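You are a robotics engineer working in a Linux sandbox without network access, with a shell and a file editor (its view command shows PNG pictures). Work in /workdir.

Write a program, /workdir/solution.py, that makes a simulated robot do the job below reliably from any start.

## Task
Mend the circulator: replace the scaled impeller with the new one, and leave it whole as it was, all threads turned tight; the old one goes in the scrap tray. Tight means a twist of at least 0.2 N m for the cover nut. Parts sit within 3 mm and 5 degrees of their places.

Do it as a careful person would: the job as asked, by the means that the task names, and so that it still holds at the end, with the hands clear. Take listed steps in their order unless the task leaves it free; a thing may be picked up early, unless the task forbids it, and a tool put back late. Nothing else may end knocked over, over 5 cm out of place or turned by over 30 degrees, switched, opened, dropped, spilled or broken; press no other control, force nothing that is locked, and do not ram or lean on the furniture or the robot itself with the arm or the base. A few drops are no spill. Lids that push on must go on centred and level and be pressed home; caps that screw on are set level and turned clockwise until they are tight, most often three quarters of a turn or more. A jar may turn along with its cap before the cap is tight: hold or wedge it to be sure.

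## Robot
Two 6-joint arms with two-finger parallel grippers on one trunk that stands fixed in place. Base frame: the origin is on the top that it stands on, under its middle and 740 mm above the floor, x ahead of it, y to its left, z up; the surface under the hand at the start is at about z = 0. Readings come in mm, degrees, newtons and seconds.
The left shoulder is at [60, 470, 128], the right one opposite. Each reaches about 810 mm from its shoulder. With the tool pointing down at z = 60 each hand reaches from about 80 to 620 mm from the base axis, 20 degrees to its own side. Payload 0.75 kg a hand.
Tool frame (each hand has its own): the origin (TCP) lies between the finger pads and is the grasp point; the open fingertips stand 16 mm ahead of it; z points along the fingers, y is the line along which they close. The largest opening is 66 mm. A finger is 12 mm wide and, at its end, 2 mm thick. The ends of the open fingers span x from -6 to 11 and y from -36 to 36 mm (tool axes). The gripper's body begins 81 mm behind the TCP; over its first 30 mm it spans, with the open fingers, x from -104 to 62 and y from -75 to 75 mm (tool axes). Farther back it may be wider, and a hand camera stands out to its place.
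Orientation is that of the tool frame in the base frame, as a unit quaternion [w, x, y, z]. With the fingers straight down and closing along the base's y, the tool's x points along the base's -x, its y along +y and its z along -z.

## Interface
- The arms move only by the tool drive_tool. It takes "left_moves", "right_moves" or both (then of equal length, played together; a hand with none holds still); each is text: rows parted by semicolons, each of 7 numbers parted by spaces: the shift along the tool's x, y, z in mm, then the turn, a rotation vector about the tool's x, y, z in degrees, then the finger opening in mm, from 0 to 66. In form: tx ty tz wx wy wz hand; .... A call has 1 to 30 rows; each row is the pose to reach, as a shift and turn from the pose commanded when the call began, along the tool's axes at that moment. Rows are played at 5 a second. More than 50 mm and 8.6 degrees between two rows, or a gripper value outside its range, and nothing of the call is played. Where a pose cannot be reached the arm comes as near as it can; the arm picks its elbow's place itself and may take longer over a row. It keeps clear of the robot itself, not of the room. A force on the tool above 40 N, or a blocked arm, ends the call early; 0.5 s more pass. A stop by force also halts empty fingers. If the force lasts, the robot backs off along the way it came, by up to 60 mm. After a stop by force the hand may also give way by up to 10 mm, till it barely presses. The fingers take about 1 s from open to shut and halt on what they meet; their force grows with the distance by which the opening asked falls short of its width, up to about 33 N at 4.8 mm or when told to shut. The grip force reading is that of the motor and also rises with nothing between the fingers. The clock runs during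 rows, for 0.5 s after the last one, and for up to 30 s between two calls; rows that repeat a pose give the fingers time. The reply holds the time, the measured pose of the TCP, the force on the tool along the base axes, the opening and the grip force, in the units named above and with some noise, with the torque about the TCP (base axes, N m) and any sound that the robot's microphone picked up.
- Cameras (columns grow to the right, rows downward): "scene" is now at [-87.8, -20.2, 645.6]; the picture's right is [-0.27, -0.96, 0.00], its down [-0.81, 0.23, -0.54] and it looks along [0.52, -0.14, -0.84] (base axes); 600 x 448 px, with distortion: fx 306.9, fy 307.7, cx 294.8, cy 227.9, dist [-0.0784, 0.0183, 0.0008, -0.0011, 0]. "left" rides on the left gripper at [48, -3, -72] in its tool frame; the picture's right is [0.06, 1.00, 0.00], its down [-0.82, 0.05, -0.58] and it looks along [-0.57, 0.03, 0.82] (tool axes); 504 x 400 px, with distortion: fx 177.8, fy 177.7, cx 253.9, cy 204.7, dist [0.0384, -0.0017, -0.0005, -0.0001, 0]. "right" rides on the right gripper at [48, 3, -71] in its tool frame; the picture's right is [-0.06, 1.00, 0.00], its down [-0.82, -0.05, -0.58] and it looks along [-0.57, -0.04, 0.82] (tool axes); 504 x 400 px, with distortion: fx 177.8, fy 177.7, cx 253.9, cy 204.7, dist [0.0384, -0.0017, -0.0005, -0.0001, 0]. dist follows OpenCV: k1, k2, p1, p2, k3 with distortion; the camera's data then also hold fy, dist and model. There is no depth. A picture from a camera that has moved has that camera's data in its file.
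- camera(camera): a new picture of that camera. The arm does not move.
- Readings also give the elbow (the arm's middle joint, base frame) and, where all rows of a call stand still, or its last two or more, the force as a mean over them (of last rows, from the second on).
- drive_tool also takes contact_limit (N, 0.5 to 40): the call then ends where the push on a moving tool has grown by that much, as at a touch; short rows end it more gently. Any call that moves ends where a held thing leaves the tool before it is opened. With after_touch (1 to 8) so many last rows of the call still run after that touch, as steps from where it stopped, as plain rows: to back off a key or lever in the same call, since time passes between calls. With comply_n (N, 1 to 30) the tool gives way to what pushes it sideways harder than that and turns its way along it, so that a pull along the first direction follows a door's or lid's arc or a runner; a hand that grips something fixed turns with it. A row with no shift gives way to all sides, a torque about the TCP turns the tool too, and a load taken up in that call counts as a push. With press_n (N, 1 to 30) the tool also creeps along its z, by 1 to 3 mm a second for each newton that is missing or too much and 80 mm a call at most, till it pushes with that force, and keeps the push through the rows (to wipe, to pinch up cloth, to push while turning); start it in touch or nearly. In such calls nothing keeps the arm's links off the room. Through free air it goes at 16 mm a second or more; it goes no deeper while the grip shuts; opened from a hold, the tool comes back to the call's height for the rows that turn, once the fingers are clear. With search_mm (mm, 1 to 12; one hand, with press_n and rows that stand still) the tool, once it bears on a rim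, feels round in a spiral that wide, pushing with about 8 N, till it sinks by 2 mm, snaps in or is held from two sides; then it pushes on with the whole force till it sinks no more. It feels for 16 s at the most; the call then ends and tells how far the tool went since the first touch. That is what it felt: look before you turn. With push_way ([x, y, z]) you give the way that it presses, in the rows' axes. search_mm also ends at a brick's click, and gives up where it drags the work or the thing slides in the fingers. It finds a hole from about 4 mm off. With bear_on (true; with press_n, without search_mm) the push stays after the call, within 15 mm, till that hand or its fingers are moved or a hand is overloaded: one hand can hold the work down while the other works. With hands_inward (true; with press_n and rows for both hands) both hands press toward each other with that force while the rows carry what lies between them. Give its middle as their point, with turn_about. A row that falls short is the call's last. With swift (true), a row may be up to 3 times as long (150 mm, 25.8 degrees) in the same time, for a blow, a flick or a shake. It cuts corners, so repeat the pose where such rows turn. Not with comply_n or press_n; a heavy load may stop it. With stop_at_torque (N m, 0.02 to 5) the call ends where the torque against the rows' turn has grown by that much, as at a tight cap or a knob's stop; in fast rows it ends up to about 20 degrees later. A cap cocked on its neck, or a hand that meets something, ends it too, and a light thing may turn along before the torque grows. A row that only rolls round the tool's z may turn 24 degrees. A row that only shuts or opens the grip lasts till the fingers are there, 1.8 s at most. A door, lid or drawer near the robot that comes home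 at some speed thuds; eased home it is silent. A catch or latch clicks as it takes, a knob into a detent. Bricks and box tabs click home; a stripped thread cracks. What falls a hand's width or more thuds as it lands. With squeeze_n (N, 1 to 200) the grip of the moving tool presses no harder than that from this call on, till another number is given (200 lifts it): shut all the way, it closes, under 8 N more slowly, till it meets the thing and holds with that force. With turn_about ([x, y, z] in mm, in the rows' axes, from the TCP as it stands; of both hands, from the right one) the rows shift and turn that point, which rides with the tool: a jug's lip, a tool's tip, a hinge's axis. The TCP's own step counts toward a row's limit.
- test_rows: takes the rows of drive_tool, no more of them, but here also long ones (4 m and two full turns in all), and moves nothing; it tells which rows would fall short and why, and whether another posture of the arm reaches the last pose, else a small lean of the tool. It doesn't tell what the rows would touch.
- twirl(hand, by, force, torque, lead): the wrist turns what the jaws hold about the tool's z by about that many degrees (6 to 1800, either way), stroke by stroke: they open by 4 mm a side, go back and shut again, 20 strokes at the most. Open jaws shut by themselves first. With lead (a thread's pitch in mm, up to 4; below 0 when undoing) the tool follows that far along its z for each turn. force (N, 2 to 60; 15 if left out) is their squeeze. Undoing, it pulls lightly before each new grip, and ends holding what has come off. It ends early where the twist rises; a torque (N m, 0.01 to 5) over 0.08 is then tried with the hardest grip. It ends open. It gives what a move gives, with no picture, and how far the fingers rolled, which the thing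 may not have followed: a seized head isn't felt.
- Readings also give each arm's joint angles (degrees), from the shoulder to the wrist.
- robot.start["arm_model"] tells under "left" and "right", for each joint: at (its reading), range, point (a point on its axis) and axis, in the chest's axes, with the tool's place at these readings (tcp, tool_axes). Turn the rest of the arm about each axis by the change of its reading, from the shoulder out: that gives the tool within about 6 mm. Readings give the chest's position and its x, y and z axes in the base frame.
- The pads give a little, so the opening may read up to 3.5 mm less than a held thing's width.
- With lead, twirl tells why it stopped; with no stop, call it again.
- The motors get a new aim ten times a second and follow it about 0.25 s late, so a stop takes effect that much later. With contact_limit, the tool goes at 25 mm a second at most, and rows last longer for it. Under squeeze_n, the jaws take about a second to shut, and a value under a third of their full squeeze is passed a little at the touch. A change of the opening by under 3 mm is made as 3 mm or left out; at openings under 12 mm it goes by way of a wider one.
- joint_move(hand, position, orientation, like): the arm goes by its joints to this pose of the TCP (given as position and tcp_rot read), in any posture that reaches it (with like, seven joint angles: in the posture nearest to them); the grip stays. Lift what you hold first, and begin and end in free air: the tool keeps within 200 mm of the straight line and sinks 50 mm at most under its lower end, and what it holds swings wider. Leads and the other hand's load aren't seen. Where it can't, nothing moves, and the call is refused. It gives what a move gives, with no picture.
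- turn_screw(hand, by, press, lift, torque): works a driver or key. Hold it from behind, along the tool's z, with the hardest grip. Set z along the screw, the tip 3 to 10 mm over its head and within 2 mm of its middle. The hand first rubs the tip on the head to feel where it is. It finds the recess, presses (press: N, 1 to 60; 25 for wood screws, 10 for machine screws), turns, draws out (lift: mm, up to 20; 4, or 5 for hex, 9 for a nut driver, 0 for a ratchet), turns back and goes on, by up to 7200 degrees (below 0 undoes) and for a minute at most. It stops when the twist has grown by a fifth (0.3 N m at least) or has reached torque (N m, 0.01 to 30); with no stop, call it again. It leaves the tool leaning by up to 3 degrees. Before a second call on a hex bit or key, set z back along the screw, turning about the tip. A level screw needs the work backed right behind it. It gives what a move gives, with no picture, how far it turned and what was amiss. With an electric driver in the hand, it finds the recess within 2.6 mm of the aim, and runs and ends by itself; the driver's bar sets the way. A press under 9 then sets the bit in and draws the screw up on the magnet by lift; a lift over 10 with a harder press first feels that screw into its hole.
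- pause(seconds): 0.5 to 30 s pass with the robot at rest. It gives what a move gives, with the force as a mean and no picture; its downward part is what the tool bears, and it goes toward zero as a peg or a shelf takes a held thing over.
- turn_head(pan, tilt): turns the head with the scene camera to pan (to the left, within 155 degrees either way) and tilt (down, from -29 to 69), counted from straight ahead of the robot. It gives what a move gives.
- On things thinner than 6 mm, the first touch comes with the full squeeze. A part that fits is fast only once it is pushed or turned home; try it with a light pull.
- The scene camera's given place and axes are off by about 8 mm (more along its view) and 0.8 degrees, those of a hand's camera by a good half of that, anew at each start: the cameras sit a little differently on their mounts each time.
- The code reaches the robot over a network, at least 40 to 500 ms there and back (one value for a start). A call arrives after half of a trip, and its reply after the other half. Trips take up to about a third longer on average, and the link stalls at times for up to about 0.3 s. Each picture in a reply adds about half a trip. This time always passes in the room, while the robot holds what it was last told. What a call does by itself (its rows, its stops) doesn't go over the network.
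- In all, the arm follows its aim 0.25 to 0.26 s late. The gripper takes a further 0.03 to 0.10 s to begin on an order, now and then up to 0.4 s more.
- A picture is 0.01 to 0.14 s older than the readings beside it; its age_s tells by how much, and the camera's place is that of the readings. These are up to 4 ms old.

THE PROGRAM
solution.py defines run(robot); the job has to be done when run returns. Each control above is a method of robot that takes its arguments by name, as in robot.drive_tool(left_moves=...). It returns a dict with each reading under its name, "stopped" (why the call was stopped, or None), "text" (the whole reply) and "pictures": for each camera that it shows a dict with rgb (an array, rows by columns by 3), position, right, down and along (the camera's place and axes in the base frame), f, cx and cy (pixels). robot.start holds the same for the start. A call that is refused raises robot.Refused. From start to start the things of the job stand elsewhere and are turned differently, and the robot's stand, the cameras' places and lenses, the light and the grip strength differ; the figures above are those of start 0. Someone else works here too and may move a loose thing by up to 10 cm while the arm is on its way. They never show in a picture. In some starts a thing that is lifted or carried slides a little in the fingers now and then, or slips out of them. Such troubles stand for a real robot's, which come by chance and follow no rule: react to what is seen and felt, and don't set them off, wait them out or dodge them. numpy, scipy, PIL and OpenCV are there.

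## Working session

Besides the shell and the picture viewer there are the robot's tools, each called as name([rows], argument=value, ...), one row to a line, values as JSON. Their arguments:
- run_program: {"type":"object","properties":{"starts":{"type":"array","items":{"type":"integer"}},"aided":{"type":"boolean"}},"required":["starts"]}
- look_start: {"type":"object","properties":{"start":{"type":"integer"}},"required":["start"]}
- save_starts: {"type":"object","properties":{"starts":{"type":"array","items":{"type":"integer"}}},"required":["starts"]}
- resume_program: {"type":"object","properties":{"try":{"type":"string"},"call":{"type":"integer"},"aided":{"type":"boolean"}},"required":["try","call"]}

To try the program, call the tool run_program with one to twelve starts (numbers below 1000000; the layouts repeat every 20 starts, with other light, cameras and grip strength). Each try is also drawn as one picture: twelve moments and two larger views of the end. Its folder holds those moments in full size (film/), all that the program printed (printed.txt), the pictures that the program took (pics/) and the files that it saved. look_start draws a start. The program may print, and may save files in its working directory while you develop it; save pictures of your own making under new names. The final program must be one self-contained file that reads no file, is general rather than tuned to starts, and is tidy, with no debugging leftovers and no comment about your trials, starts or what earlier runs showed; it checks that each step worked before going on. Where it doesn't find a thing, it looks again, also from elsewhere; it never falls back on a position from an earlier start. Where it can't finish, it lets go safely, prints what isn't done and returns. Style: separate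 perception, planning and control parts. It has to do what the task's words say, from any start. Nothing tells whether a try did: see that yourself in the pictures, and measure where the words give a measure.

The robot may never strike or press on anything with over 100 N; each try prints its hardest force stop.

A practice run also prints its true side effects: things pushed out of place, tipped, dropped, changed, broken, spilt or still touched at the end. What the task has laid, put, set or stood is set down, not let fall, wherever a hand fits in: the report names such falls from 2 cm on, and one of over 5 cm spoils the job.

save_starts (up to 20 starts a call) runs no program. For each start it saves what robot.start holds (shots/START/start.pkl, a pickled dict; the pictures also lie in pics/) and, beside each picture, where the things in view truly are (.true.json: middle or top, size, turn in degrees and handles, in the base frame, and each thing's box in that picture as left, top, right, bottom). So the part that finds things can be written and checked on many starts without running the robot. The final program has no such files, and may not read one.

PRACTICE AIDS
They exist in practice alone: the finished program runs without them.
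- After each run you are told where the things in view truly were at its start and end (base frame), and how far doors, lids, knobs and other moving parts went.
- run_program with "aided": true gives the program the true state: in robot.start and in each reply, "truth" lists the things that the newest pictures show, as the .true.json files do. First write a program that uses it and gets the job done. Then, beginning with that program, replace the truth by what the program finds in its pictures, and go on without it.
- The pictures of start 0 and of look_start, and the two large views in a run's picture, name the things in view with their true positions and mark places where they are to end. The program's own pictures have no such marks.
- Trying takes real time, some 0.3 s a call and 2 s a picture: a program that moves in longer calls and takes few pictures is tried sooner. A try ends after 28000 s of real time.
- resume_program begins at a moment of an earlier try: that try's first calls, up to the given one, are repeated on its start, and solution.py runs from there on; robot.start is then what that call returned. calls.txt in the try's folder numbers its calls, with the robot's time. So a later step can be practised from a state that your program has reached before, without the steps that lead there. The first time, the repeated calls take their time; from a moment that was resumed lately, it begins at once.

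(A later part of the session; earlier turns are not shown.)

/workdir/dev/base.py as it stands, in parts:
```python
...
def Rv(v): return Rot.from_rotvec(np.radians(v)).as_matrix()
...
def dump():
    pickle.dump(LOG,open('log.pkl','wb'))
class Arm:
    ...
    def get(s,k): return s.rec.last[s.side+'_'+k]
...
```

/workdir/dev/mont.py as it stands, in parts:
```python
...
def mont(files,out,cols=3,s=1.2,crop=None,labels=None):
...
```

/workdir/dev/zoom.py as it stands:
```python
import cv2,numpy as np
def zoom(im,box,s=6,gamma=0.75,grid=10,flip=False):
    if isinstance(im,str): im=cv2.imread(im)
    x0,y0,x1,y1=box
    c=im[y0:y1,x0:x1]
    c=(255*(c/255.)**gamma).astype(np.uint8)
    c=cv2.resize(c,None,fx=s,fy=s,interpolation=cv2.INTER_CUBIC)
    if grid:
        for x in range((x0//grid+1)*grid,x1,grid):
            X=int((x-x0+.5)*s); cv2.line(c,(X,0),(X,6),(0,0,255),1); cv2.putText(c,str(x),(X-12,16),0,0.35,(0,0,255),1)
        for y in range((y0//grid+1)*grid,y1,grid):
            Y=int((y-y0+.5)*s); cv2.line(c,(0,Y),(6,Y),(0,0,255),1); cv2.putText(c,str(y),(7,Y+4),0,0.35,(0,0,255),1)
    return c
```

View /workdir/tmp/a.png

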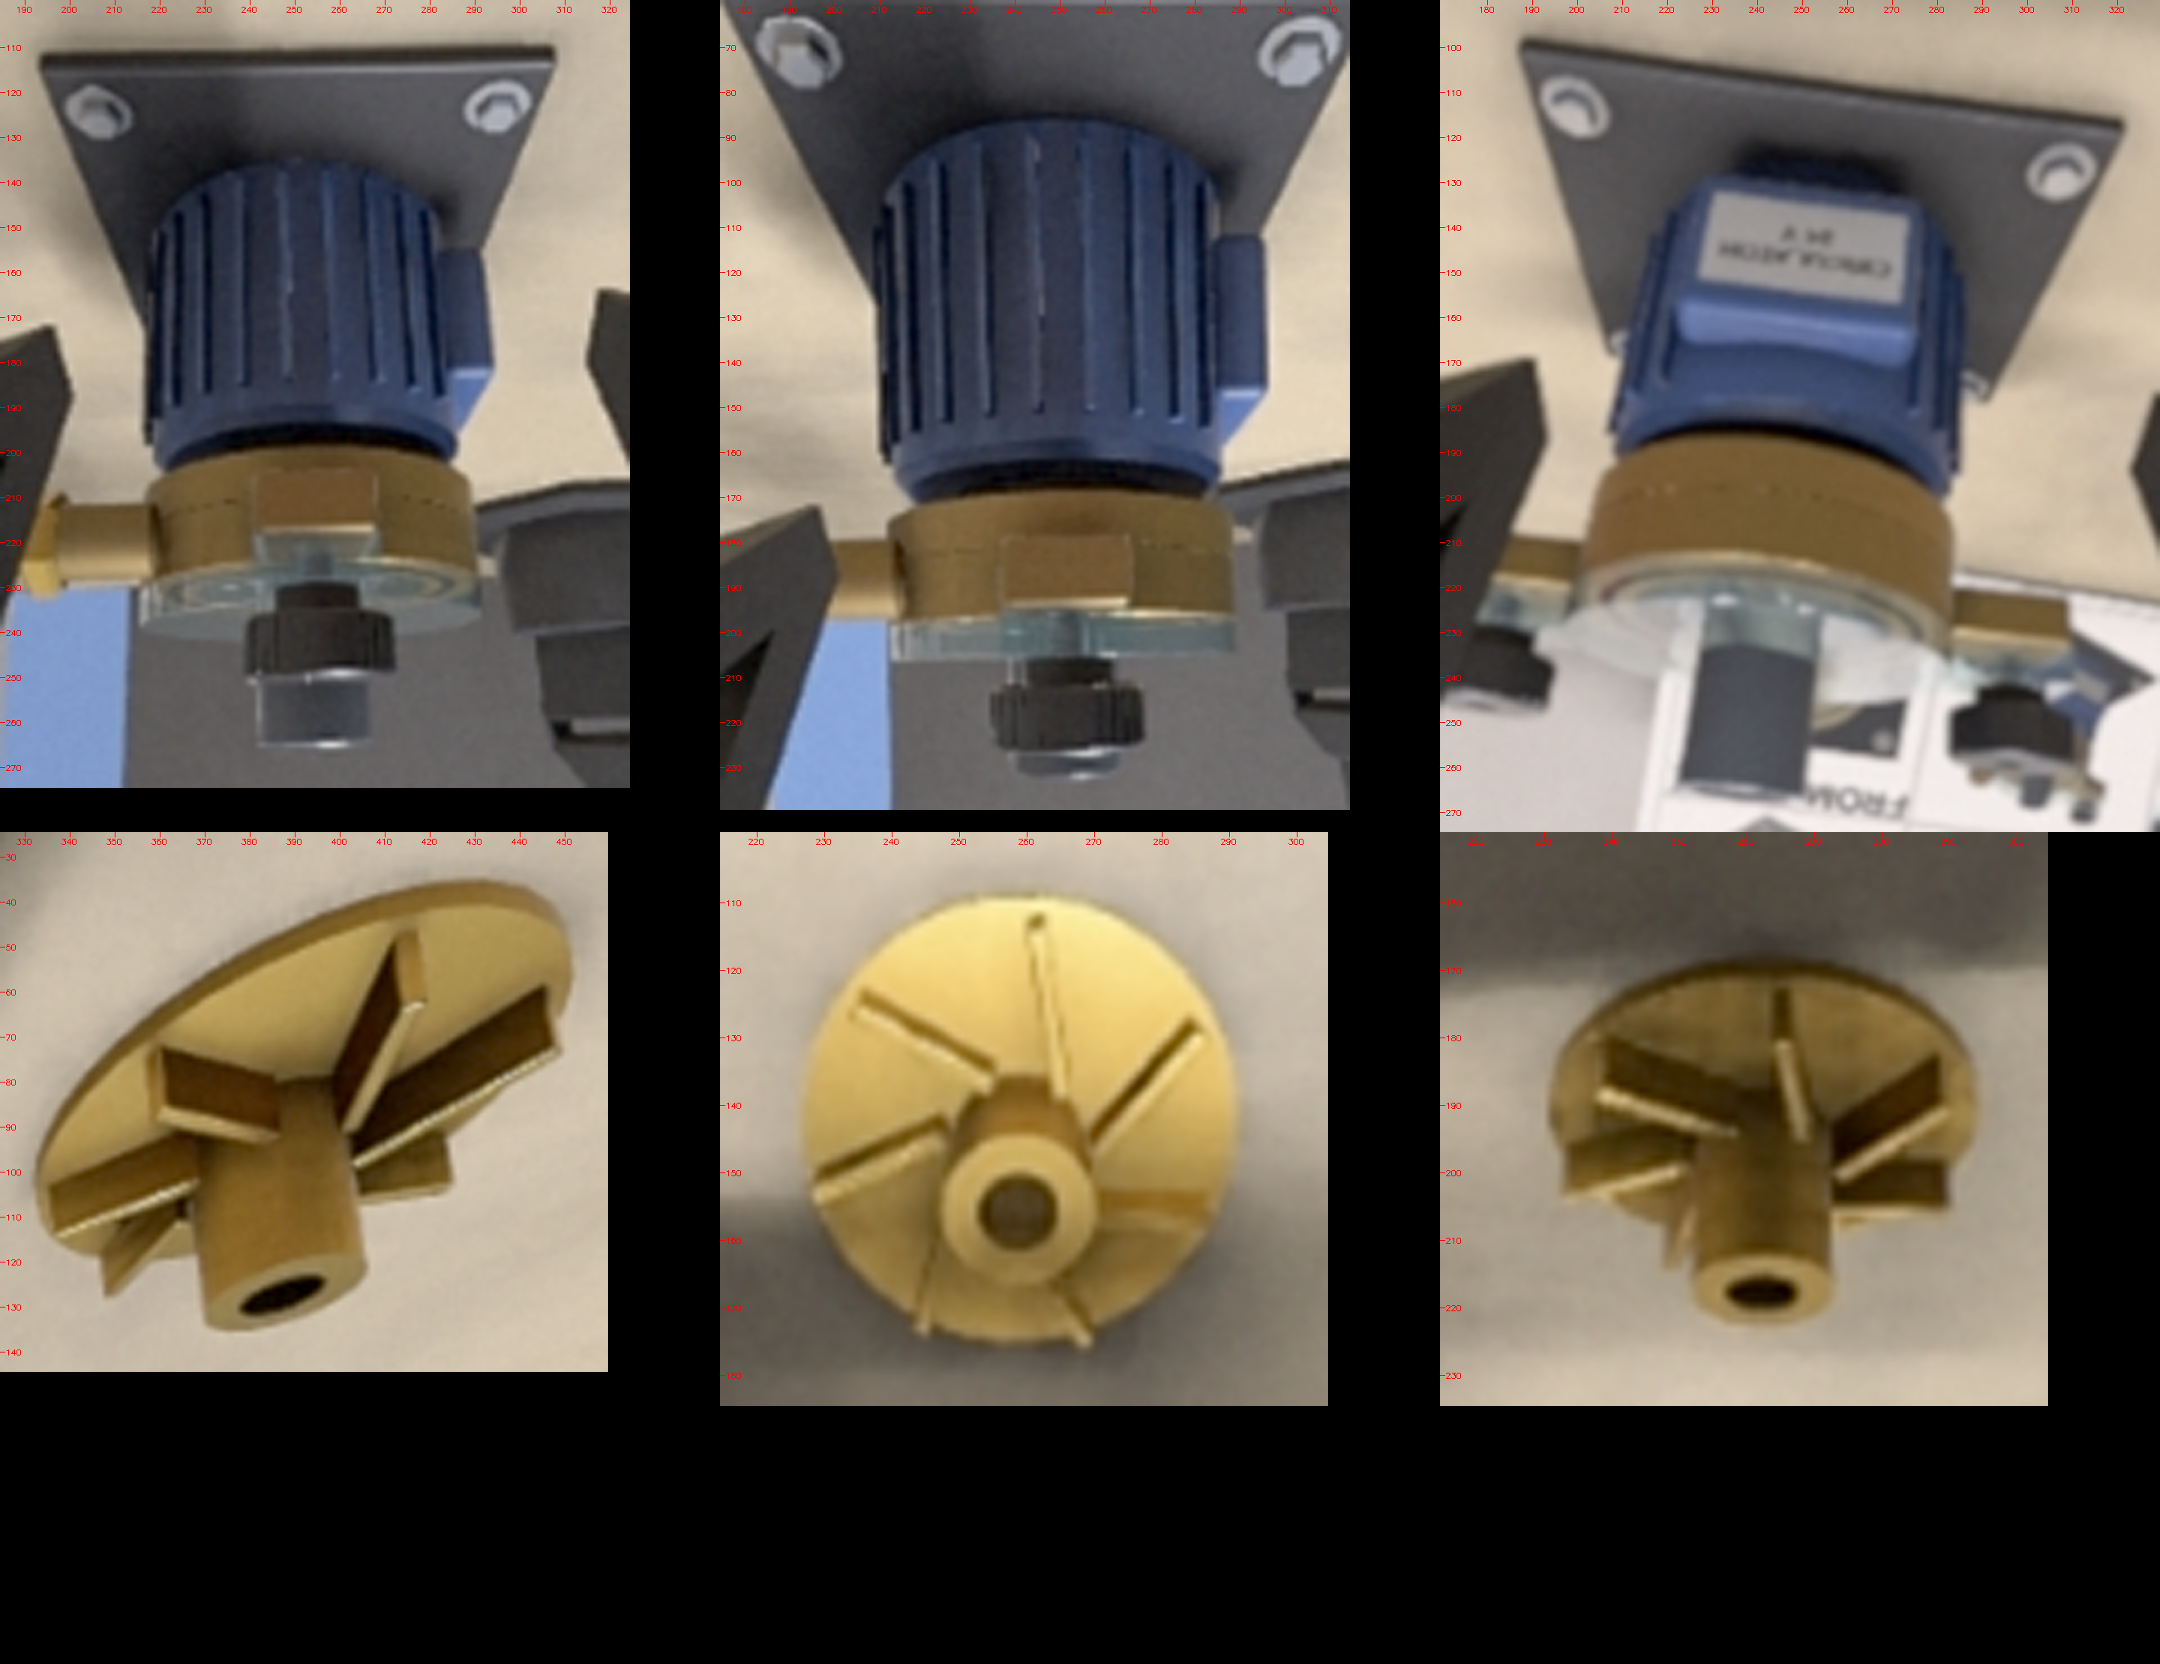

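```bash
cd /workdir; cat > dev/ba0.py <<'E'
import sys; sys.path.insert(0,'dev')
import pickle,numpy as np,cv2
from zoom import *; from mont import mont
L2=pickle.load(open('runs/002_start0/log.pkl','rb'))
pics=[(i,r['pictures']['left']) for i,(n,k,r) in enumerate(L2) if n=='camera' and 'left' in r['pictures']]
print([i for i,p in pics])
D=dict(pics)
g=lambda i:D[i]['rgb'][:,:,::-1]
mont([zoom(g(8),(135,5,420,215),s=4),zoom(g(6),(160,35,390,215),s=4),zoom(g(20),(140,50,390,230),s=4),zoom(g(16),(170,0,350,240),s=4)],'tmp/a.png',2,0.9)
E
python3 dev/ba0.py
```

```text
[4, 6, 8, 10, 12, 14, 16, 18, 20, 22, 24]
```

View /workdir/tmp/a.png

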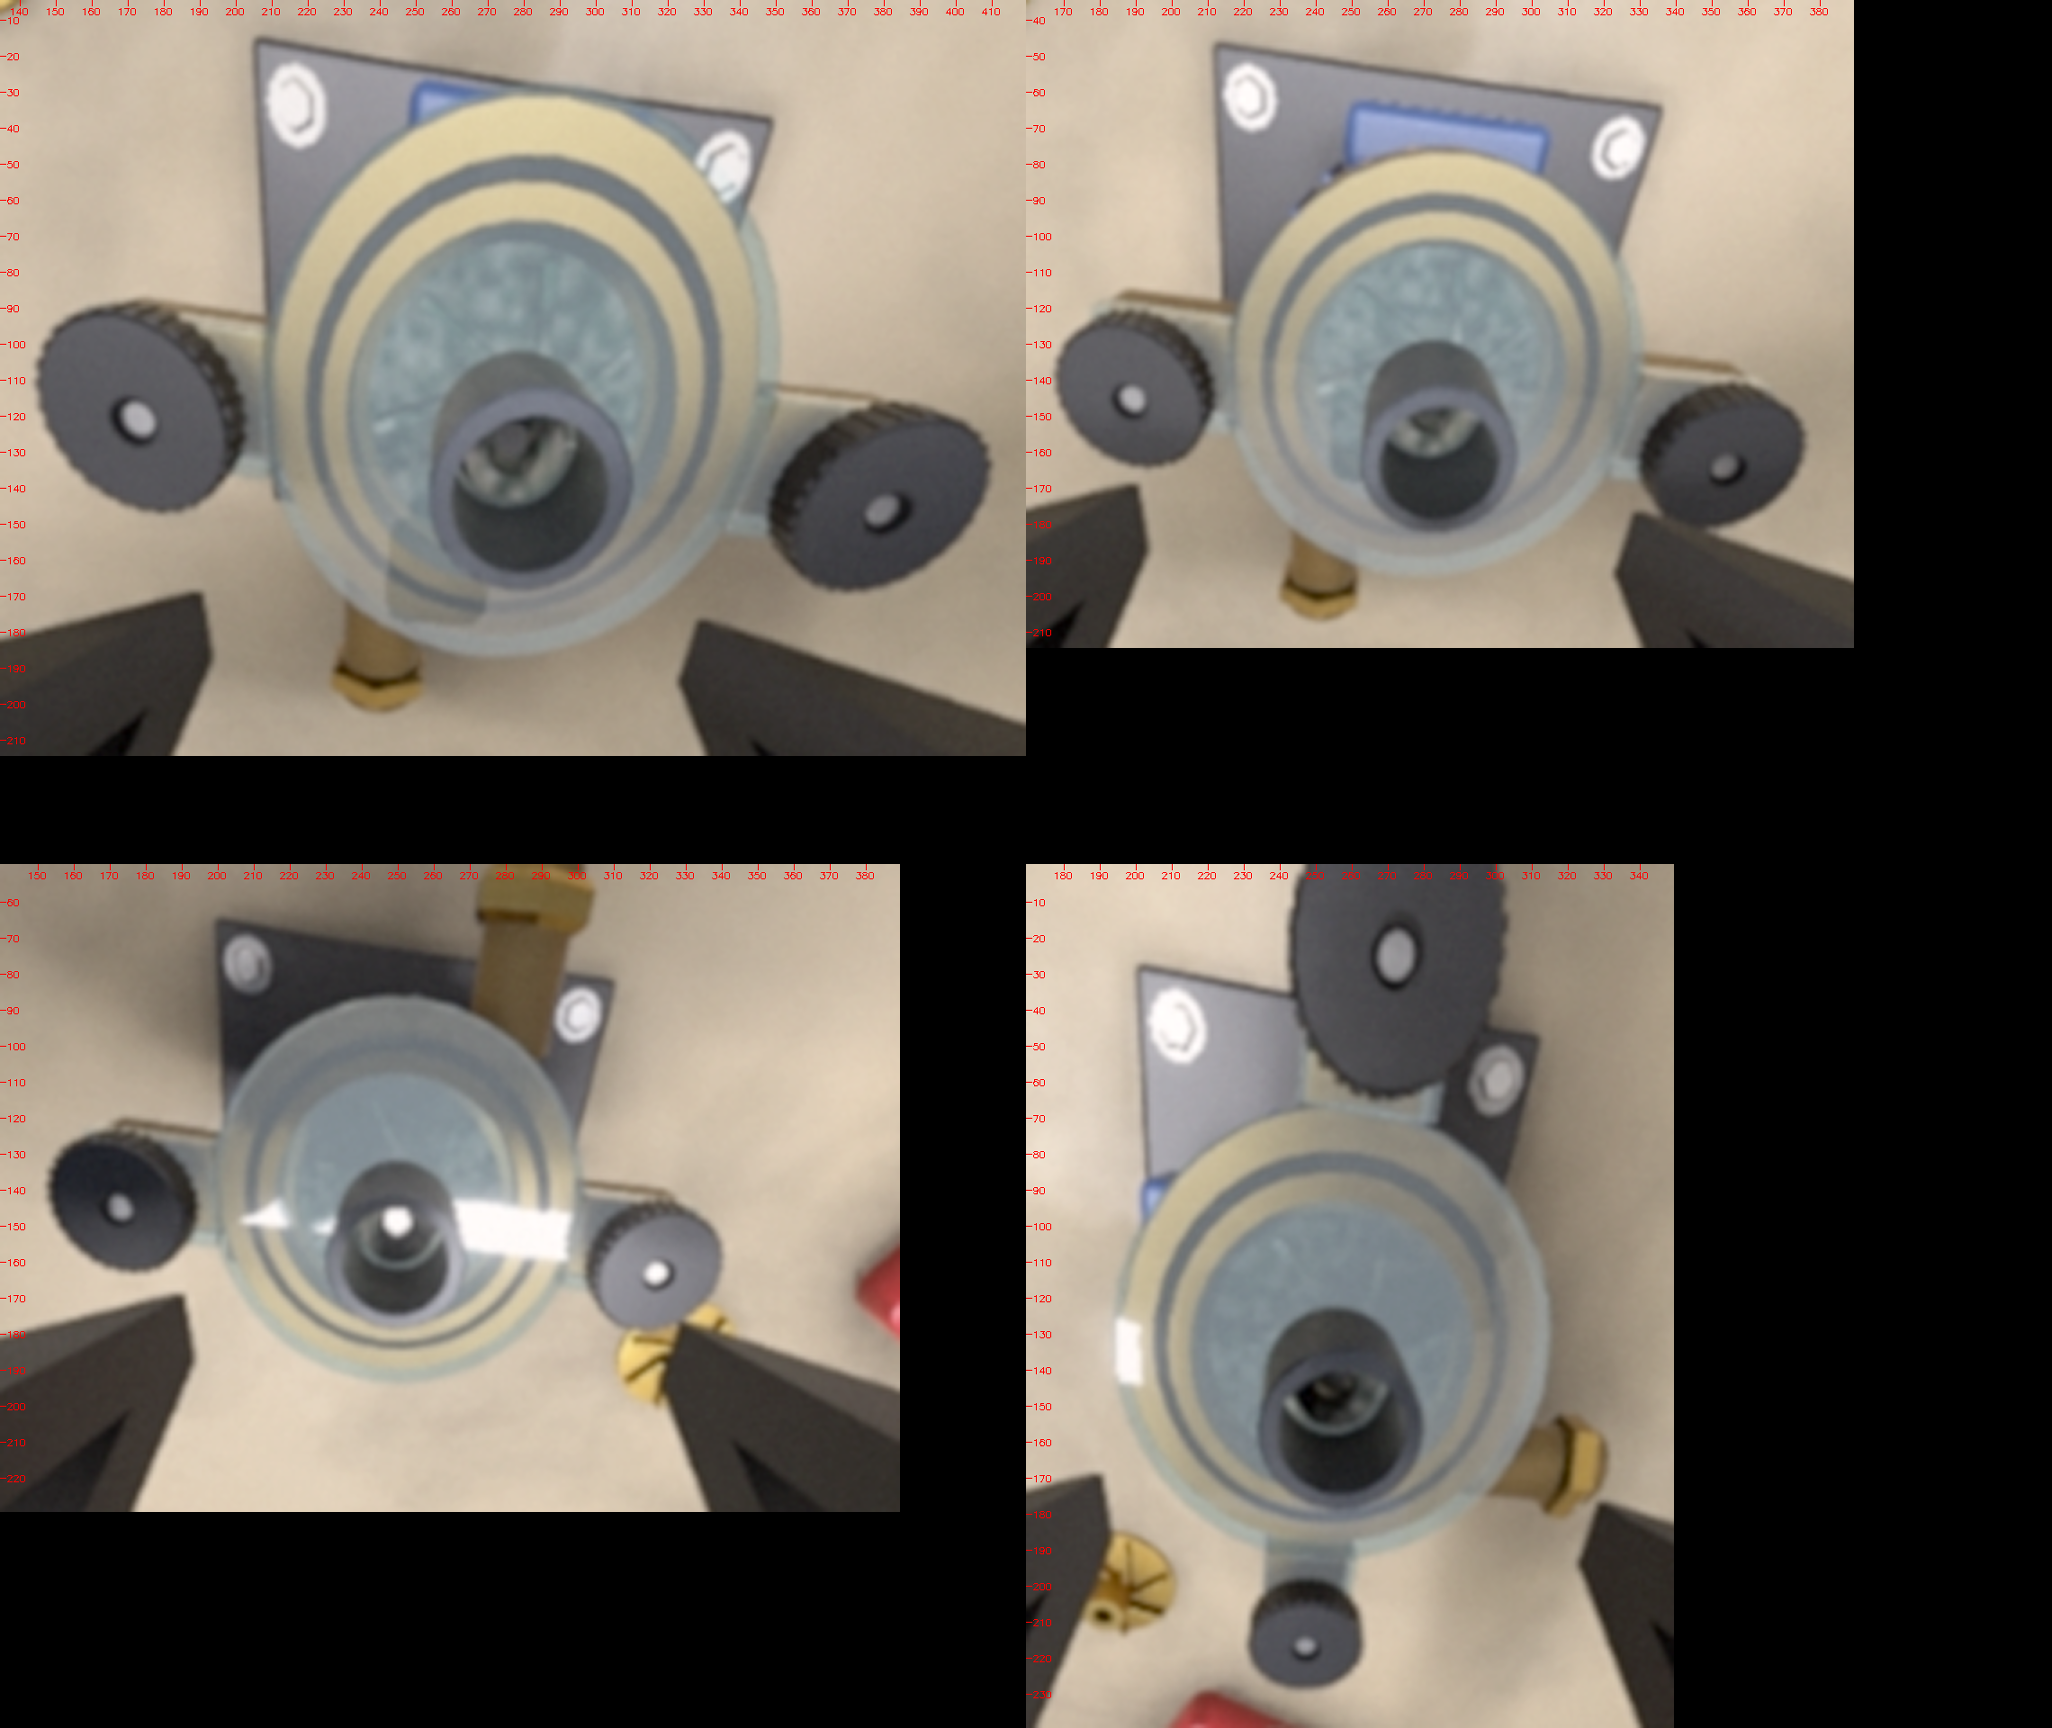

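```bash
cd /workdir; cat > dev/ba1.py <<'E'
import sys; sys.path.insert(0,'dev')
import pickle,numpy as np,cv2
from base import *
from scipy.optimize import least_squares
L2=pickle.load(open('runs/002_start0/log.pkl','rb'))
D={i:r['pictures']['left'] for i,(n,k,r) in enumerate(L2) if n=='camera' and 'left' in r['pictures']}
def px(o,off,X,Y): return ((X-off[0])/3.6+o[0]-.5,(Y-off[1])/3.6+o[1]-.5)
obs={8:((135,5),(0,0),{'c--':(255,38),'c-+':(773,120),'b--':(297,105),'b-+':(723,168),'s-':(137,419),'s+':(882,511),'c+-':(275,497)}),
6:((160,35),(1026,0),{'c--':(1215,43),'c-+':(1663,107),'b--':(1250,97),'b-+':(1618,148),'s-':(1132,399),'s+':(1724,467)}),
20:((140,50),(0,864),{'c++':(217,918),'c+-':(614,980),'b++':(247,964),'b+-':(578,1014),'s+':(121,1207),'s-':(656,1273)}),
16:((170,0),(1026,864),{'c-+':(1138,966),'c++':(1540,1038),'b-+':(1178,1026),'b++':(1496,1081),'s+':(1396,955),'s-':(1306,1645)})}
def proj(c,R,t,P):
    q=(P-t)@R; x=q[:2]/q[2]; r2=x@x; k=c['dist']
    xd=x*(1+k[0]*r2+k[1]*r2*r2)+[2*k[2]*x[0]*x[1]+k[3]*(r2+2*x[0]**2),k[2]*(r2+2*x[1]**2)+2*k[3]*x[0]*x[1]]
    return xd*[c['f'],c['fy']]+[c['cx'],c['cy']]
def res(v):
    ax,ay,bx,by,zs=v[:5]; out=[]
    for j,(i,(o,off,pts)) in enumerate(obs.items()):
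        c=D[i]; d=v[5+6*j:11+6*j]
        R=Rv(d[3:])@np.array([c['right'],c['down'],c['along']]).T; t=c['position']+d[:3]
        for n,u in pts.items():
            s=[1 if ch=='+' else -1 for ch in n[1:]]
            P={'c':lambda:[s[0]*ax,s[1]*ay,4],'b':lambda:[s[0]*bx,s[1]*by,5],'s':lambda:[0,s[0]*56,zs]}[n[0]]()
            out+=list(proj(c,R,t,np.array(P)+[270,100,0])-px(o,off,*u))
    return out
v=np.r_[55,55,45,45,129,np.zeros(24)]
s=least_squares(res,v); print(s.x[:5]); print(s.x[5:].reshape(-1,6)); print(s.fun)
E
python3 dev/ba1.py
```

```text
[ 53.41  63.24  43.59  53.71 125.26]
[[ -2.03  -9.52 -14.3   -1.04  -2.5    3.01]
 [ -2.09 -10.12 -14.08  -1.08  -2.54   3.04]
 [ -6.16   0.19 -10.75  -0.91  -1.62   3.14]
 [ -8.83  -7.39 -13.49  -1.33  -1.95   3.08]]
[ 0.07 -0.09  0.48 -0.1  -0.1  -0.18 -0.5   0.32  0.01  0.07 -0.06 -0.14  0.14  0.25  0.04  0.14 -0.01  0.14 -0.02 -0.19  0.01 -0.12 -0.02  0.04  0.01 -0.03 -0.21  0.01  0.08  0.25  0.32 -0.18 -0.08
 -0.07 -0.06  0.17 -0.   -0.18  0.08  0.14 -0.08  0.2   0.1  -0.14 -0.11 -0.35  0.02 -0.   -0.05  0.12]
```

```bash
cd /workdir; cat > dev/p0_geom.py <<'E'
import cv2
import numpy as np
from scipy.spatial.transform import Rotation

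# ======================================================================================
# Geometry. Poses are 4x4 matrices, lengths are in mm and angles in degrees.
# ======================================================================================

UP = np.array([0.0, 0.0, 1.0])
FINGERS_DOWN = np.diag([-1.0, 1.0, -1.0])


def rot(vector):
    return Rotation.from_rotvec(np.radians(vector)).as_matrix()


def rot_vector(matrix):
    return np.degrees(Rotation.from_matrix(matrix).as_rotvec())


def pose(position=(0, 0, 0), rotation=None):
    T = np.eye(4)
    T[:3, 3] = position
    if rotation is not None:
        T[:3, :3] = rotation
    return T


def upright(position, yaw=0.0):
    return pose(position, rot([0, 0, yaw]))


def pointing_down(position, yaw):
    return pose(position, rot([0, 0, yaw]) @ FINGERS_DOWN)


def inverse(T):
    return pose(-T[:3, :3].T @ T[:3, 3], T[:3, :3].T)


def apply(T, points):
    return np.asarray(points, float) @ T[:3, :3].T + T[:3, 3]


def shifted(T, shift):
    return pose(T[:3, 3] + shift, T[:3, :3])


def turned(T, turn, about):
    """T turned by a rotation vector about a point, both in T's parent frame."""
    R = rot(turn)
    return pose(R @ (T[:3, 3] - about) + about, R @ T[:3, :3])


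def yaw_of(T):
    """Heading of an upright thing or of a hand that points down (both keep y level)."""
    return np.degrees(np.arctan2(-T[0, 1], T[1, 1]))


def wrap(angle, period=360.0):
    return (angle + period / 2) % period - period / 2


def norm(vector):
    return float(np.linalg.norm(vector))


def angle_between(a, b):
    return np.degrees(np.arctan2(norm(np.cross(a, b)), np.dot(a, b)))


def turn_onto(a, b):
    """The smallest rotation vector that takes direction a to direction b."""
    axis = np.cross(a, b)
    return axis / max(norm(axis), 1e-9) * angle_between(a, b)


E
cat > dev/p1_view.py <<'E'
# ======================================================================================
# Perception, part 1: pictures, wire models, and fitting a model's edges to a picture.
# ======================================================================================

class View:
    """A picture with its lens; `pose` is the camera's place as the robot reads it."""

    def __init__(self, picture):
        self.rgb = np.ascontiguousarray(picture["rgb"])
        self.height, self.width = self.rgb.shape[:2]
        axes = np.array([picture["right"], picture["down"], picture["along"]], float).T
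        self.pose = pose(picture["position"], Rotation.from_matrix(axes).as_matrix())
        self.focal = np.array([picture["f"], picture.get("fy", picture["f"])], float)
        self.centre = np.array([picture["cx"], picture["cy"]], float)
        self.dist = np.array(picture.get("dist", np.zeros(5)), float)
        self.hidden = np.zeros((self.height, self.width), bool)
        tone = np.sqrt(self.rgb.astype(np.float32) / 255 + 0.02)
        self.tone = cv2.GaussianBlur(tone, (0, 0), 0.7)
        self.grad_x = cv2.Sobel(self.tone, cv2.CV_32F, 1, 0, scale=1 / 8)
        self.grad_y = cv2.Sobel(self.tone, cv2.CV_32F, 0, 1, scale=1 / 8)

    def project(self, points):
        """Pixels of points in the camera's frame."""
        depth = np.maximum(points[..., 2], 1.0)
        x, y = np.clip(points[..., 0] / depth, -2.5, 2.5), np.clip(points[..., 1] / depth, -2.5, 2.5)
        k1, k2, p1, p2, k3 = self.dist
        r2 = x * x + y * y
        held = np.minimum(r2, 4.0)
        gain = 1 + held * (k1 + held * (k2 + held * k3))
        u = x * gain + 2 * p1 * x * y + p2 * (r2 + 2 * x * x)
        v = y * gain + p1 * (r2 + 2 * y * y) + 2 * p2 * x * y
        return np.stack([u, v], -1) * self.focal + self.centre

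    def rays(self, pixels):
        """Directions in the camera's frame through pixels."""
        ideal = (np.asarray(pixels, float).reshape(-1, 2) - self.centre) / self.focal
        flat = cv2.undistortPoints(ideal[:, None], np.eye(3), self.dist)[:, 0]
        return np.c_[flat, np.ones(len(flat))]

    def on_plane(self, pixels, camera, z):
        """Where the rays through pixels meet the level plane at z, for a camera's pose."""
        rays = self.rays(pixels) @ camera[:3, :3].T
        reach = (z - camera[2, 3]) / np.minimum(rays[:, 2], -1e-3)
        return camera[:3, 3] + rays * reach[:, None]

    def shows(self, pixels, border=3):
        u, v = np.round(pixels[..., 0]).astype(int), np.round(pixels[..., 1]).astype(int)
        inside = (u >= border) & (u < self.width - border) & (v >= border) & (v < self.height - border)
        return inside & ~self.hidden[np.clip(v, 0, self.height - 1), np.clip(u, 0, self.width - 1)]

    def sample(self, image, pixels):
        grid = np.asarray(pixels, np.float32)
        flat = grid.reshape(-1, grid.shape[-2], 2)
        values = cv2.remap(image, flat[..., 0], flat[..., 1], cv2.INTER_LINEAR,
                           borderMode=cv2.BORDER_REPLICATE)
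        return values.reshape(grid.shape[:-1] + image.shape[2:])

    def edge_strength(self, pixels, normals):
        """Colour contrast across each normal, less what runs along the edge."""
        gx, gy = self.sample(self.grad_x, pixels), self.sample(self.grad_y, pixels)
        nx, ny = normals[..., 0, None], normals[..., 1, None]
        across = np.linalg.norm(gx * nx + gy * ny, axis=-1)
        along = np.linalg.norm(gy * nx - gx * ny, axis=-1)
        return across, along


class Model:
    """Edges that a thing shows, and the upright solids that hide them."""

    def __init__(self):
        self.points, self.tangents, self.labels = [], [], []
        self.cylinders, self.boxes, self.flanks, self.wells = [], [], [], []

    def circle(self, label, centre, radius, step=1.5):
        a = np.linspace(0, 2 * np.pi, max(10, int(2 * np.pi * round(radius) / step)), endpoint=False)
        ring = np.c_[np.cos(a), np.sin(a), 0 * a]
        self._add(label, centre + radius * ring, np.cross(UP, ring))

    def line(self, label, start, end, count):
        start, end = np.array(start, float), np.array(end, float)
        share = (np.arange(count)[:, None] + 0.5) / count
        self._add(label, start + share * (end - start), np.tile((end - start) / norm(end - start), (count, 1)))

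    def rectangle(self, label, low, high, z, count):
        corners = [(low[0], low[1], z), (high[0], low[1], z), (high[0], high[1], z), (low[0], high[1], z)]
        for i in range(4):
            self.line(label, corners[i - 1], corners[i], count)

    def cylinder(self, xy, radius, z0, z1, flank=None):
        """A solid; with a label for `flank`, its two outline edges are fitted too."""
        self.cylinders.append((xy[0], xy[1], radius, z0, z1))
        if flank:
            self.flanks.append((flank, xy[0], xy[1], radius, z0, z1))

    def box(self, low, high):
        self.boxes.append((np.array(low, float), np.array(high, float)))

    def _add(self, label, points, tangents):
        self.points.append(points)
        self.tangents.append(tangents)
        self.labels.append(np.full(len(points), label, object))

    def edges(self, eye):
        """All edge points, with tangents and labels, for an eye in the model's frame."""
        points, tangents, labels = list(self.points), list(self.tangents), list(self.labels)
        for label, x, y, radius, z0, z1 in self.flanks:
            away = eye[:2] - (x, y)
            spread = np.arccos(min(1.0, radius / max(norm(away), 1e-6)))
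            heights = np.linspace(z0, z1, max(2, round((z1 - z0) / 2.5)) + 2)[1:-1]
            for a in np.arctan2(away[1], away[0]) + np.array([-spread, spread]):
                points.append(np.c_[0 * heights + x + radius * np.cos(a), 0 * heights + y + radius * np.sin(a), heights])
                tangents.append(np.tile(UP, (len(heights), 1)))
                labels.append(np.full(len(heights), label, object))
        return np.vstack(points), np.vstack(tangents), np.concatenate(labels)

    def blocks(self, eye, points, margin=-0.15):
        """Which points lie behind one of the solids, each grown by the margin."""
        ray = eye - points
        ray = np.where(np.abs(ray) < 1e-9, 1e-9, ray)
        blocked = np.zeros(len(points), bool)
        square = ray[:, 0] ** 2 + ray[:, 1] ** 2
        for x, y, radius, z0, z1 in self.cylinders:
            off = points[:, :2] - (x, y)
            half = (off * ray[:, :2]).sum(1)
            root = half ** 2 - square * ((off ** 2).sum(1) - (radius + margin) ** 2)
            reach = np.sqrt(np.maximum(root, 0))
            a, b = (z0 - margin - points[:, 2]) / ray[:, 2], (z1 + margin - points[:, 2]) / ray[:, 2]
            enter = np.maximum(np.maximum((-half - reach) / square, np.minimum(a, b)), 0)
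            leave = np.minimum(np.minimum((-half + reach) / square, np.maximum(a, b)), 1)
            blocked |= (root > 0) & (enter < leave)
        for low, high in self.boxes:
            a, b = (low - margin - points) / ray, (high + margin - points) / ray
            blocked |= np.maximum(np.minimum(a, b).max(1), 0) < np.minimum(np.maximum(a, b).min(1), 1)
        return blocked


def visible_edges(view, model, T, others=()):
    """The model's edges in sight at the pose T (camera from model); `others` may hide them."""
    eye = inverse(T)[:3, 3]
    points, tangents, labels = model.edges(eye)
    seen = apply(T, points)
    keep = ~model.blocks(eye, points) & view.shows(view.project(seen)) & (seen[:, 2] > 15)
    for other, place in others:
        back = inverse(place)
        keep &= ~other.blocks(back[:3, 3], apply(back, seen), margin=1.5)
    return points[keep], tangents[keep], labels[keep]


def edge_pixels(view, T, points, tangents):
    seen = apply(T, points)
    pixels = view.project(seen)
    along = view.project(seen + 0.1 * tangents @ T[:3, :3].T) - pixels
    along /= np.maximum(np.linalg.norm(along, axis=1, keepdims=True), 1e-9)
    return pixels, np.c_[-along[:, 1], along[:, 0]]


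EDGE_FLOOR = 0.012


def edge_offsets(view, pixels, normals, reach):
    """Offset along each normal to the likeliest edge within reach, and its weight."""
    steps = np.arange(-reach - 1, reach + 1.01, 0.5)
    across, along = view.edge_strength(pixels[:, None] + steps[:, None] * normals[:, None], normals[:, None])
    left, mid, right = across[:, :-2], across[:, 1:-1], across[:, 2:]
    peak = (mid >= left) & (mid > right) & (mid > EDGE_FLOOR) & (along[:, 1:-1] < 0.8 * mid)
    merit = peak * mid / (mid + 3 * EDGE_FLOOR) * np.exp(-0.5 * (steps[1:-1] / (0.6 * reach + 0.3)) ** 2)
    best, row = merit.argmax(1), np.arange(len(pixels))
    a, b, c = left[row, best], mid[row, best], right[row, best]
    offset = steps[1:-1][best] + 0.25 * (a - c) / np.minimum(a - 2 * b + c, -1e-9) * peak[row, best]
    return offset, peak[row, best] * b / (b + 2 * EDGE_FLOOR)


class Fit:
    """A model's pose in the camera's frame, and how well the picture bears it out."""

    def __init__(self, T, hits=np.zeros(0, bool), labels=np.zeros(0, object), spread=np.eye(6) * 1e4):
        self.T, self.hits, self.labels, self.spread = T, hits, labels, spread
        self.count = int(hits.sum())
        self.score = self.count / (len(hits) + 5)

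    def share(self, label):
        chosen = self.labels == label
        return self.hits[chosen].sum() / (chosen.sum() + 2)


def fit_edges(view, model, T, pivot, slack, prior=None, others=(), reaches=(5, 3, 2, 1.5, 1.5), axes=None):
    """Refines T. `slack` holds how far the prior may be off: three shifts and three turns
    about the pivot (a point of the model), along `axes` (by default the model's own)."""
    prior = T if prior is None else prior
    axes = prior[:3, :3] if axes is None else axes
    stiffness = np.diag(1 / np.square(slack))
    for reach in reaches:
        points, tangents, labels = visible_edges(view, model, T, others)
        if len(points) < 8:
            return Fit(T)
        pixels, normals = edge_pixels(view, T, points, tangents)
        offsets, weights = edge_offsets(view, pixels, normals, reach)
        targets = pixels + offsets[:, None] * normals
        for _ in range(3):
            seen, about = apply(T, points), apply(T, pivot)
            pixels = view.project(seen)
            errors = ((targets - pixels) * normals).sum(1)
            slope = np.stack([((view.project(seen + 0.01 * e) - pixels) * normals).sum(1) / 0.01
                              for e in np.eye(3)], 1)
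            jacobian = np.c_[slope @ axes, np.radians(np.cross(seen - about, slope)) @ axes]
            trust = 0.5 * weights / (1 + (errors / (0.3 * reach)) ** 2)
            drift = np.r_[(about - apply(prior, pivot)) @ axes, rot_vector(T[:3, :3] @ prior[:3, :3].T) @ axes]
            normal = jacobian.T @ (trust[:, None] * jacobian) + stiffness
            step = np.linalg.solve(normal, jacobian.T @ (trust * errors) - stiffness @ drift)
            T = shifted(turned(T, axes @ step[3:], about), axes @ step[:3])
    return Fit(T, (weights > 0) & (np.abs(errors) < 0.9), labels, np.linalg.inv(normal))


def best_shifts(view, model, T, pivot, radius, others=(), count=3):
    """Poses that slide T across the picture, up to `radius` pixels, to where edges agree best."""
    points, tangents, _ = visible_edges(view, model, T, others)
    if len(points) < 8:
        return []
    thin = max(1, len(points) // 160)
    pixels, normals = edge_pixels(view, T, points[::thin], tangents[::thin])
    steps = np.arange(-radius, radius + 0.1, 1.5)
    grid = np.stack(np.meshgrid(steps, steps), -1).reshape(-1, 2)
    across, along = view.edge_strength(pixels[:, None] + grid, normals[:, None])
    merit = (np.maximum(across - along, 0) / (across + 2 * EDGE_FLOOR)).mean(0).astype(np.float32)
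    merit = merit.reshape(len(steps), -1)
    peaks = np.flatnonzero(merit >= cv2.dilate(merit, np.ones((5, 5), np.uint8)))
    about = apply(T, pivot)
    middle = view.project(about)
    found = []
    for i in peaks[np.argsort(-merit.flat[peaks])][:count]:
        ray = view.rays(middle + grid[i])[0]
        found.append((merit.flat[i], turned(T, turn_onto(about, ray), np.zeros(3))))
    return found


E
cat > dev/dims.py <<'E'
D=dict(px=55,py=65,ph=4,bx=45,by=55,bz=5,br=7,hr=42,hz0=82,cav=28,o1=33,o2=36,ex=11,ey=67,ez=94,pr=12,pi=9,nr=13,nz=119,cr=7,sz=129,sr=3,tx=48,ty=24,tz=65,tz0=25,cvr=42)
def pump_model(d=D,cover=True,nuts=(1,-1)):
    m=Model(); g=lambda *k:[d[x] for x in k]
    px,py,ph=g('px','py','ph')
    m.box((-px,-py,0),(px,py,ph)); m.rectangle('plate_top',(-px,-py),(px,py),ph,40); m.rectangle('plate_foot',(-px,-py),(px,py),0,40)
    for sx in (1,-1):
        for sy in (1,-1): m.circle('washer',(sx*d['bx'],sy*d['by'],d['bz']),d['br'],2)
    m.cylinder((0,0),41,5,80); m.box((-d['tx'],-d['ty'],d['tz0']),(-20,d['ty'],d['tz']))
    m.rectangle('term',(-d['tx'],-d['ty']),(-20,d['ty']),d['tz'],10)
    m.box((20,-32,84),(75,-8,106))
    m.cylinder((0,0),d['hr'],d['hz0'],106,'hflank')
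    for k in ('hr','cav','o1','o2'): m.circle(k,(0,0,106),d[k],2.5)
    m.circle('hfoot',(0,0,d['hz0']),d['hr'],2.5)
    m.box((-d['ex'],-d['ey'],d['ez']),(d['ex'],d['ey'],106))
    for s in (1,-1):
        for sx in (1,-1):
            m.line('eartop',(sx*d['ex'],s*42,106),(sx*d['ex'],s*d['ey'],106),10)
            m.line('earfoot',(sx*d['ex'],s*42,d['ez']),(sx*d['ex'],s*d['ey'],d['ez']),10)
        m.line('earend',(-d['ex'],s*d['ey'],106),(d['ex'],s*d['ey'],106),8)
        m.line('earend0',(-d['ex'],s*d['ey'],d['ez']),(d['ex'],s*d['ey'],d['ez']),8)
        m.circle('stud',(0,56*s,d['sz']),d['sr'])
        if s in nuts:
            m.cylinder((0,56*s),d['nr'],d['nz'],128.5,'nflank'); m.cylinder((0,56*s),d['cr'],114,d['nz'],'collar')
            m.circle('nuttop',(0,56*s,130),d['nr']); m.circle('nutfoot',(0,56*s,d['nz']),d['nr'])
    if cover:
        m.cylinder((0,0),d['pr'],114,142,'pflank'); m.circle('pipe',(0,0,142),d['pr']); m.circle('pipein',(0,0,142),d['pi']); m.circle('pipefoot',(0,0,114),d['pr'])
        m.circle('cover',(0,0,114),d['cvr'],2.5)
    return m
E
cat > dev/util.py <<'E'
import sys,pickle,glob,json,time; sys.path.insert(0,'/workdir/dev')
import numpy as np,cv2
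np.set_printoptions(precision=2, suppress=True, linewidth=200)
from zoom import zoom; from mont import mont
def load(*parts,g=None):
    g=g if g is not None else sys._getframe(1).f_globals
    for p in parts: exec(compile(open(f'/workdir/dev/{p}.py').read(),p,'exec'),g)
def overlay(view,items,G,s=4,pad=12,box=None,gamma=0.75):
    """items: (model,T,others)"""
    allp=[]
    for m,T,oth in items:
        P,Tn,lab=G['visible_edges'](view,m,T,oth)
        if len(P)==0: continue
        px,n=G['edge_pixels'](view,T,P,Tn); off,w=G['edge_offsets'](view,px,n,1.5)
        allp.append((px,(w>0)&(np.abs(off)<0.9)))
    if box is None:
        A=np.vstack([a for a,b in allp]) if allp else np.array([[0,0],[view.width,view.height]])
        box=(max(0,int(A[:,0].min()-pad)),max(0,int(A[:,1].min()-pad)),min(view.width,int(A[:,0].max()+pad)),min(view.height,int(A[:,1].max()+pad)))
    if s<0: s=max(1,int(-s/max(box[2]-box[0],box[3]-box[1])))
    im=zoom(view.rgb[:,:,::-1],box,s=s,gamma=gamma,grid=0)
    for px,ok in allp:
        for p,o in zip(px,ok):
            cv2.circle(im,(int((p[0]-box[0]+.5)*s*16-8),int((p[1]-box[1]+.5)*s*16-8)),18,(0,255,0) if o else (0,0,255),-1,cv2.LINE_AA,4)
    return im
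def logpics(run):
    L=pickle.load(open(glob.glob(f'/workdir/runs/{run}_*/log.pkl')[0],'rb')); out=[]; last=None
    for i,(n,k,r) in enumerate(L):
        if 'left_position' in r: last=r
        for c,p in (r.get('pictures') or {}).items(): out.append((i,c,p,last,r.get('truth')))
    return out
E
cat > dev/t1.py <<'E'
from util import *
load('p0_geom','p1_view','dims')
m=pump_model(); W=upright((270,100,0)); out=[];ims=[]
for run in ('002','003'):
  for i,c,p,rd,tr in logpics(run):
    if c=='scene' or i==0: continue
    if run=='003' and (c=='right' and i>15 or c=='left' and i>43): continue
    v=View(p); t0=time.time()
    T0=inverse(v.pose)@W
    dark=(cv2.GaussianBlur(v.rgb,(0,0),1).max(2)<75).astype(np.uint8); dark=cv2.morphologyEx(dark,cv2.MORPH_OPEN,np.ones((9,9)))
    best=None; c_=[]
    for dz in (-12,0,12):
      for dy in (-4,0,4):
        c_+=best_shifts(v,m,inverse(v.pose)@upright((270,100,dz),dy),(0,0,100),30)
    c_.sort(key=lambda a:-a[0])
    fits=[fit_edges(v,m,T,(0,0,100),[15,15,15,4,4,4],prior=T0) for s,T in c_[:5]]
    f=max(fits,key=lambda f:f.score)
    C=W@inverse(f.T)
    print(run,i,c,[round(x.score,2) for x in fits],f.count,C[:3,3]-v.pose[:3,3],rot_vector(C[:3,:3]@v.pose[:3,:3].T),np.sqrt(np.diag(f.spread)),round(time.time()-t0,2))
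    out.append((p,f.T,rd,c)); ims.append(overlay(v,[(m,f.T,())],globals(),s=-700))
pickle.dump(out,open('tmp/fits1.pkl','wb'))
mont([ims[i] for i in (2,3,6,12,14,18)],'tmp/a.png',3,1)
E
python3 dev/t1.py
```

```text
002 4 left [0.68, 0.68, 0.5, 0.5, 0.55] 727 [ -2.6   -9.9  -10.55] [-1.07 -2.53  3.15] [0.09 0.1  0.32 0.16 0.1  0.14] 0.55
002 6 left [0.6, 0.61, 0.44, 0.48, 0.4] 643 [-1.42 -4.78 -8.68] [-2.88 -1.87  2.02] [0.07 0.09 0.23 0.2  0.1  0.13] 0.44
002 8 left [0.54, 0.5, 0.29, 0.56, 0.43] 526 [-1.73 -4.32 -9.94] [-3.23 -1.99  2.2 ] [0.06 0.07 0.19 0.18 0.11 0.11] 0.5
002 10 left [0.57, 0.52, 0.34, 0.43, 0.35] 568 [ -1.62  -9.09 -10.75] [-1.   -2.43  2.9 ] [0.07 0.1  0.19 0.14 0.08 0.11] 0.47
002 12 left [0.41, 0.5, 0.34, 0.32, 0.26] 492 [ -0.08  -8.01 -10.12] [-1.37 -1.78  2.32] [0.07 0.1  0.17 0.15 0.12 0.14] 0.48
002 14 left [0.55, 0.52, 0.48, 0.33, 0.32] 556 [ -2.47  -5.92 -10.9 ] [-2.68 -0.82  2.74] [0.08 0.08 0.21 0.23 0.13 0.15] 0.5
002 16 left [0.55, 0.33, 0.36, 0.57, 0.37] 498 [ -6.41  -4.38 -11.28] [-2.53 -0.84  3.16] [0.09 0.09 0.23 0.16 0.17 0.13] 0.49
002 18 left [0.44, 0.35, 0.57, 0.32, 0.33] 537 [ -4.57  -3.28 -10.65] [-1.4   0.04  2.37] [0.09 0.09 0.23 0.23 0.19 0.18] 0.54
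002 20 left [0.62, 0.62, 0.45, 0.46, 0.49] 613 [-2.94 -0.95 -9.81] [-0.55 -0.4   3.07] [0.1  0.1  0.27 0.18 0.17 0.16] 0.45
002 22 left [0.6, 0.6, 0.63, 0.38, 0.61] 568 [ -9.2   -7.23 -10.15] [-1.21 -1.98  3.07] [0.09 0.09 0.27 0.13 0.15 0.12] 0.5
002 24 left [0.66, 0.64, 0.49, 0.45, 0.54] 703 [ -2.52  -9.9  -10.55] [-1.13 -2.47  3.02] [0.08 0.09 0.27 0.15 0.09 0.13] 0.49
003 3 right [0.78, 0.78, 0.78, 0.78, 0.78] 734 [ 6.99 -2.75  6.44] [-1.81  0.3   2.08] [0.14 0.42 0.43 0.18 0.18 0.23] 0.54
003 5 right [0.76, 0.75, 0.75, 0.76, 0.75] 678 [ 7.62 -4.13  5.77] [-2.2  -0.22  2.6 ] [0.15 0.37 0.23 0.15 0.14 0.22] 0.49
003 7 right [0.65, 0.67, 0.55, 0.55, 0.45] 561 [ 5.7  -5.21  3.51] [-1.66 -0.69  2.87] [0.22 0.34 0.17 0.2  0.13 0.25] 0.45
003 9 right [0.49, 0.48, 0.49, 0.44, 0.46] 467 [ 8.42 -3.02 -6.35] [ 2.69 -1.02  4.06] [0.31 0.35 0.14 0.21 0.15 0.31] 0.49
003 11 right [0.53, 0.71, 0.67, 0.68, 0.71] 415 [ 5.84 -4.06 -0.66] [ 0.48 -0.66  3.27] [0.29 0.4  0.17 0.26 0.13 0.32] 0.45
003 13 right [0.67, 0.64, 0.66, 0.66, 0.6] 626 [ 6.49 -5.62  5.51] [-2.62 -0.46  2.47] [0.2  0.49 0.3  0.21 0.15 0.26] 0.46
003 15 right [0.57, 0.56, 0.55, 0.57, 0.56] 575 [ 8.18 -5.77  3.2 ] [-2.15 -0.4   2.12] [0.28 0.43 0.25 0.18 0.17 0.27] 0.47
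003 28 left [0.71, 0.71, 0.71, 0.71, 0.71] 689 [-7.79 -4.84 -8.43] [-0.75 -2.22  3.13] [0.14 0.41 0.44 0.18 0.18 0.23] 0.46
003 30 left [0.55, 0.55, 0.53, 0.53, 0.55] 490 [-7.93 -4.26 -6.07] [ 0.62 -0.03  2.96] [0.2  0.41 0.24 0.23 0.14 0.26] 0.49
003 32 left [0.72, 0.72, 0.71, 0.72, 0.72] 694 [-9.04 -5.38 -8.9 ] [-0.78 -2.28  3.14] [0.14 0.37 0.41 0.17 0.17 0.23] 0.49
003 34 left [0.68, 0.67, 0.67, 0.67, 0.68] 734 [ -5.01 -10.86  -8.68] [-1.89 -1.46  2.79] [0.27 0.27 0.4  0.16 0.19 0.23] 0.53
003 36 left [0.46, 0.46, 0.46, 0.45, 0.44] 516 [ -5.71 -13.59  -3.28] [-2.52  0.5   1.46] [0.3  0.29 0.22 0.15 0.19 0.25] 0.51
003 38 left [0.68, 0.67, 0.68, 0.67, 0.7] 777 [-0.75 -9.16 -5.85] [-2.77 -1.09  1.82] [0.31 0.13 0.28 0.13 0.2  0.26] 0.5
003 40 left [0.5, 0.44, 0.43, 0.44, 0.4] 569 [ -1.01 -10.87  -3.04] [-3.45  0.12  0.92] [0.32 0.17 0.18 0.12 0.2  0.24] 0.47
003 42 left [0.66, 0.66, 0.67, 0.67, 0.47] 730 [ -1.53 -10.1   -9.43] [-1.52 -1.87  3.19] [0.35 0.15 0.47 0.16 0.22 0.25] 0.48
```

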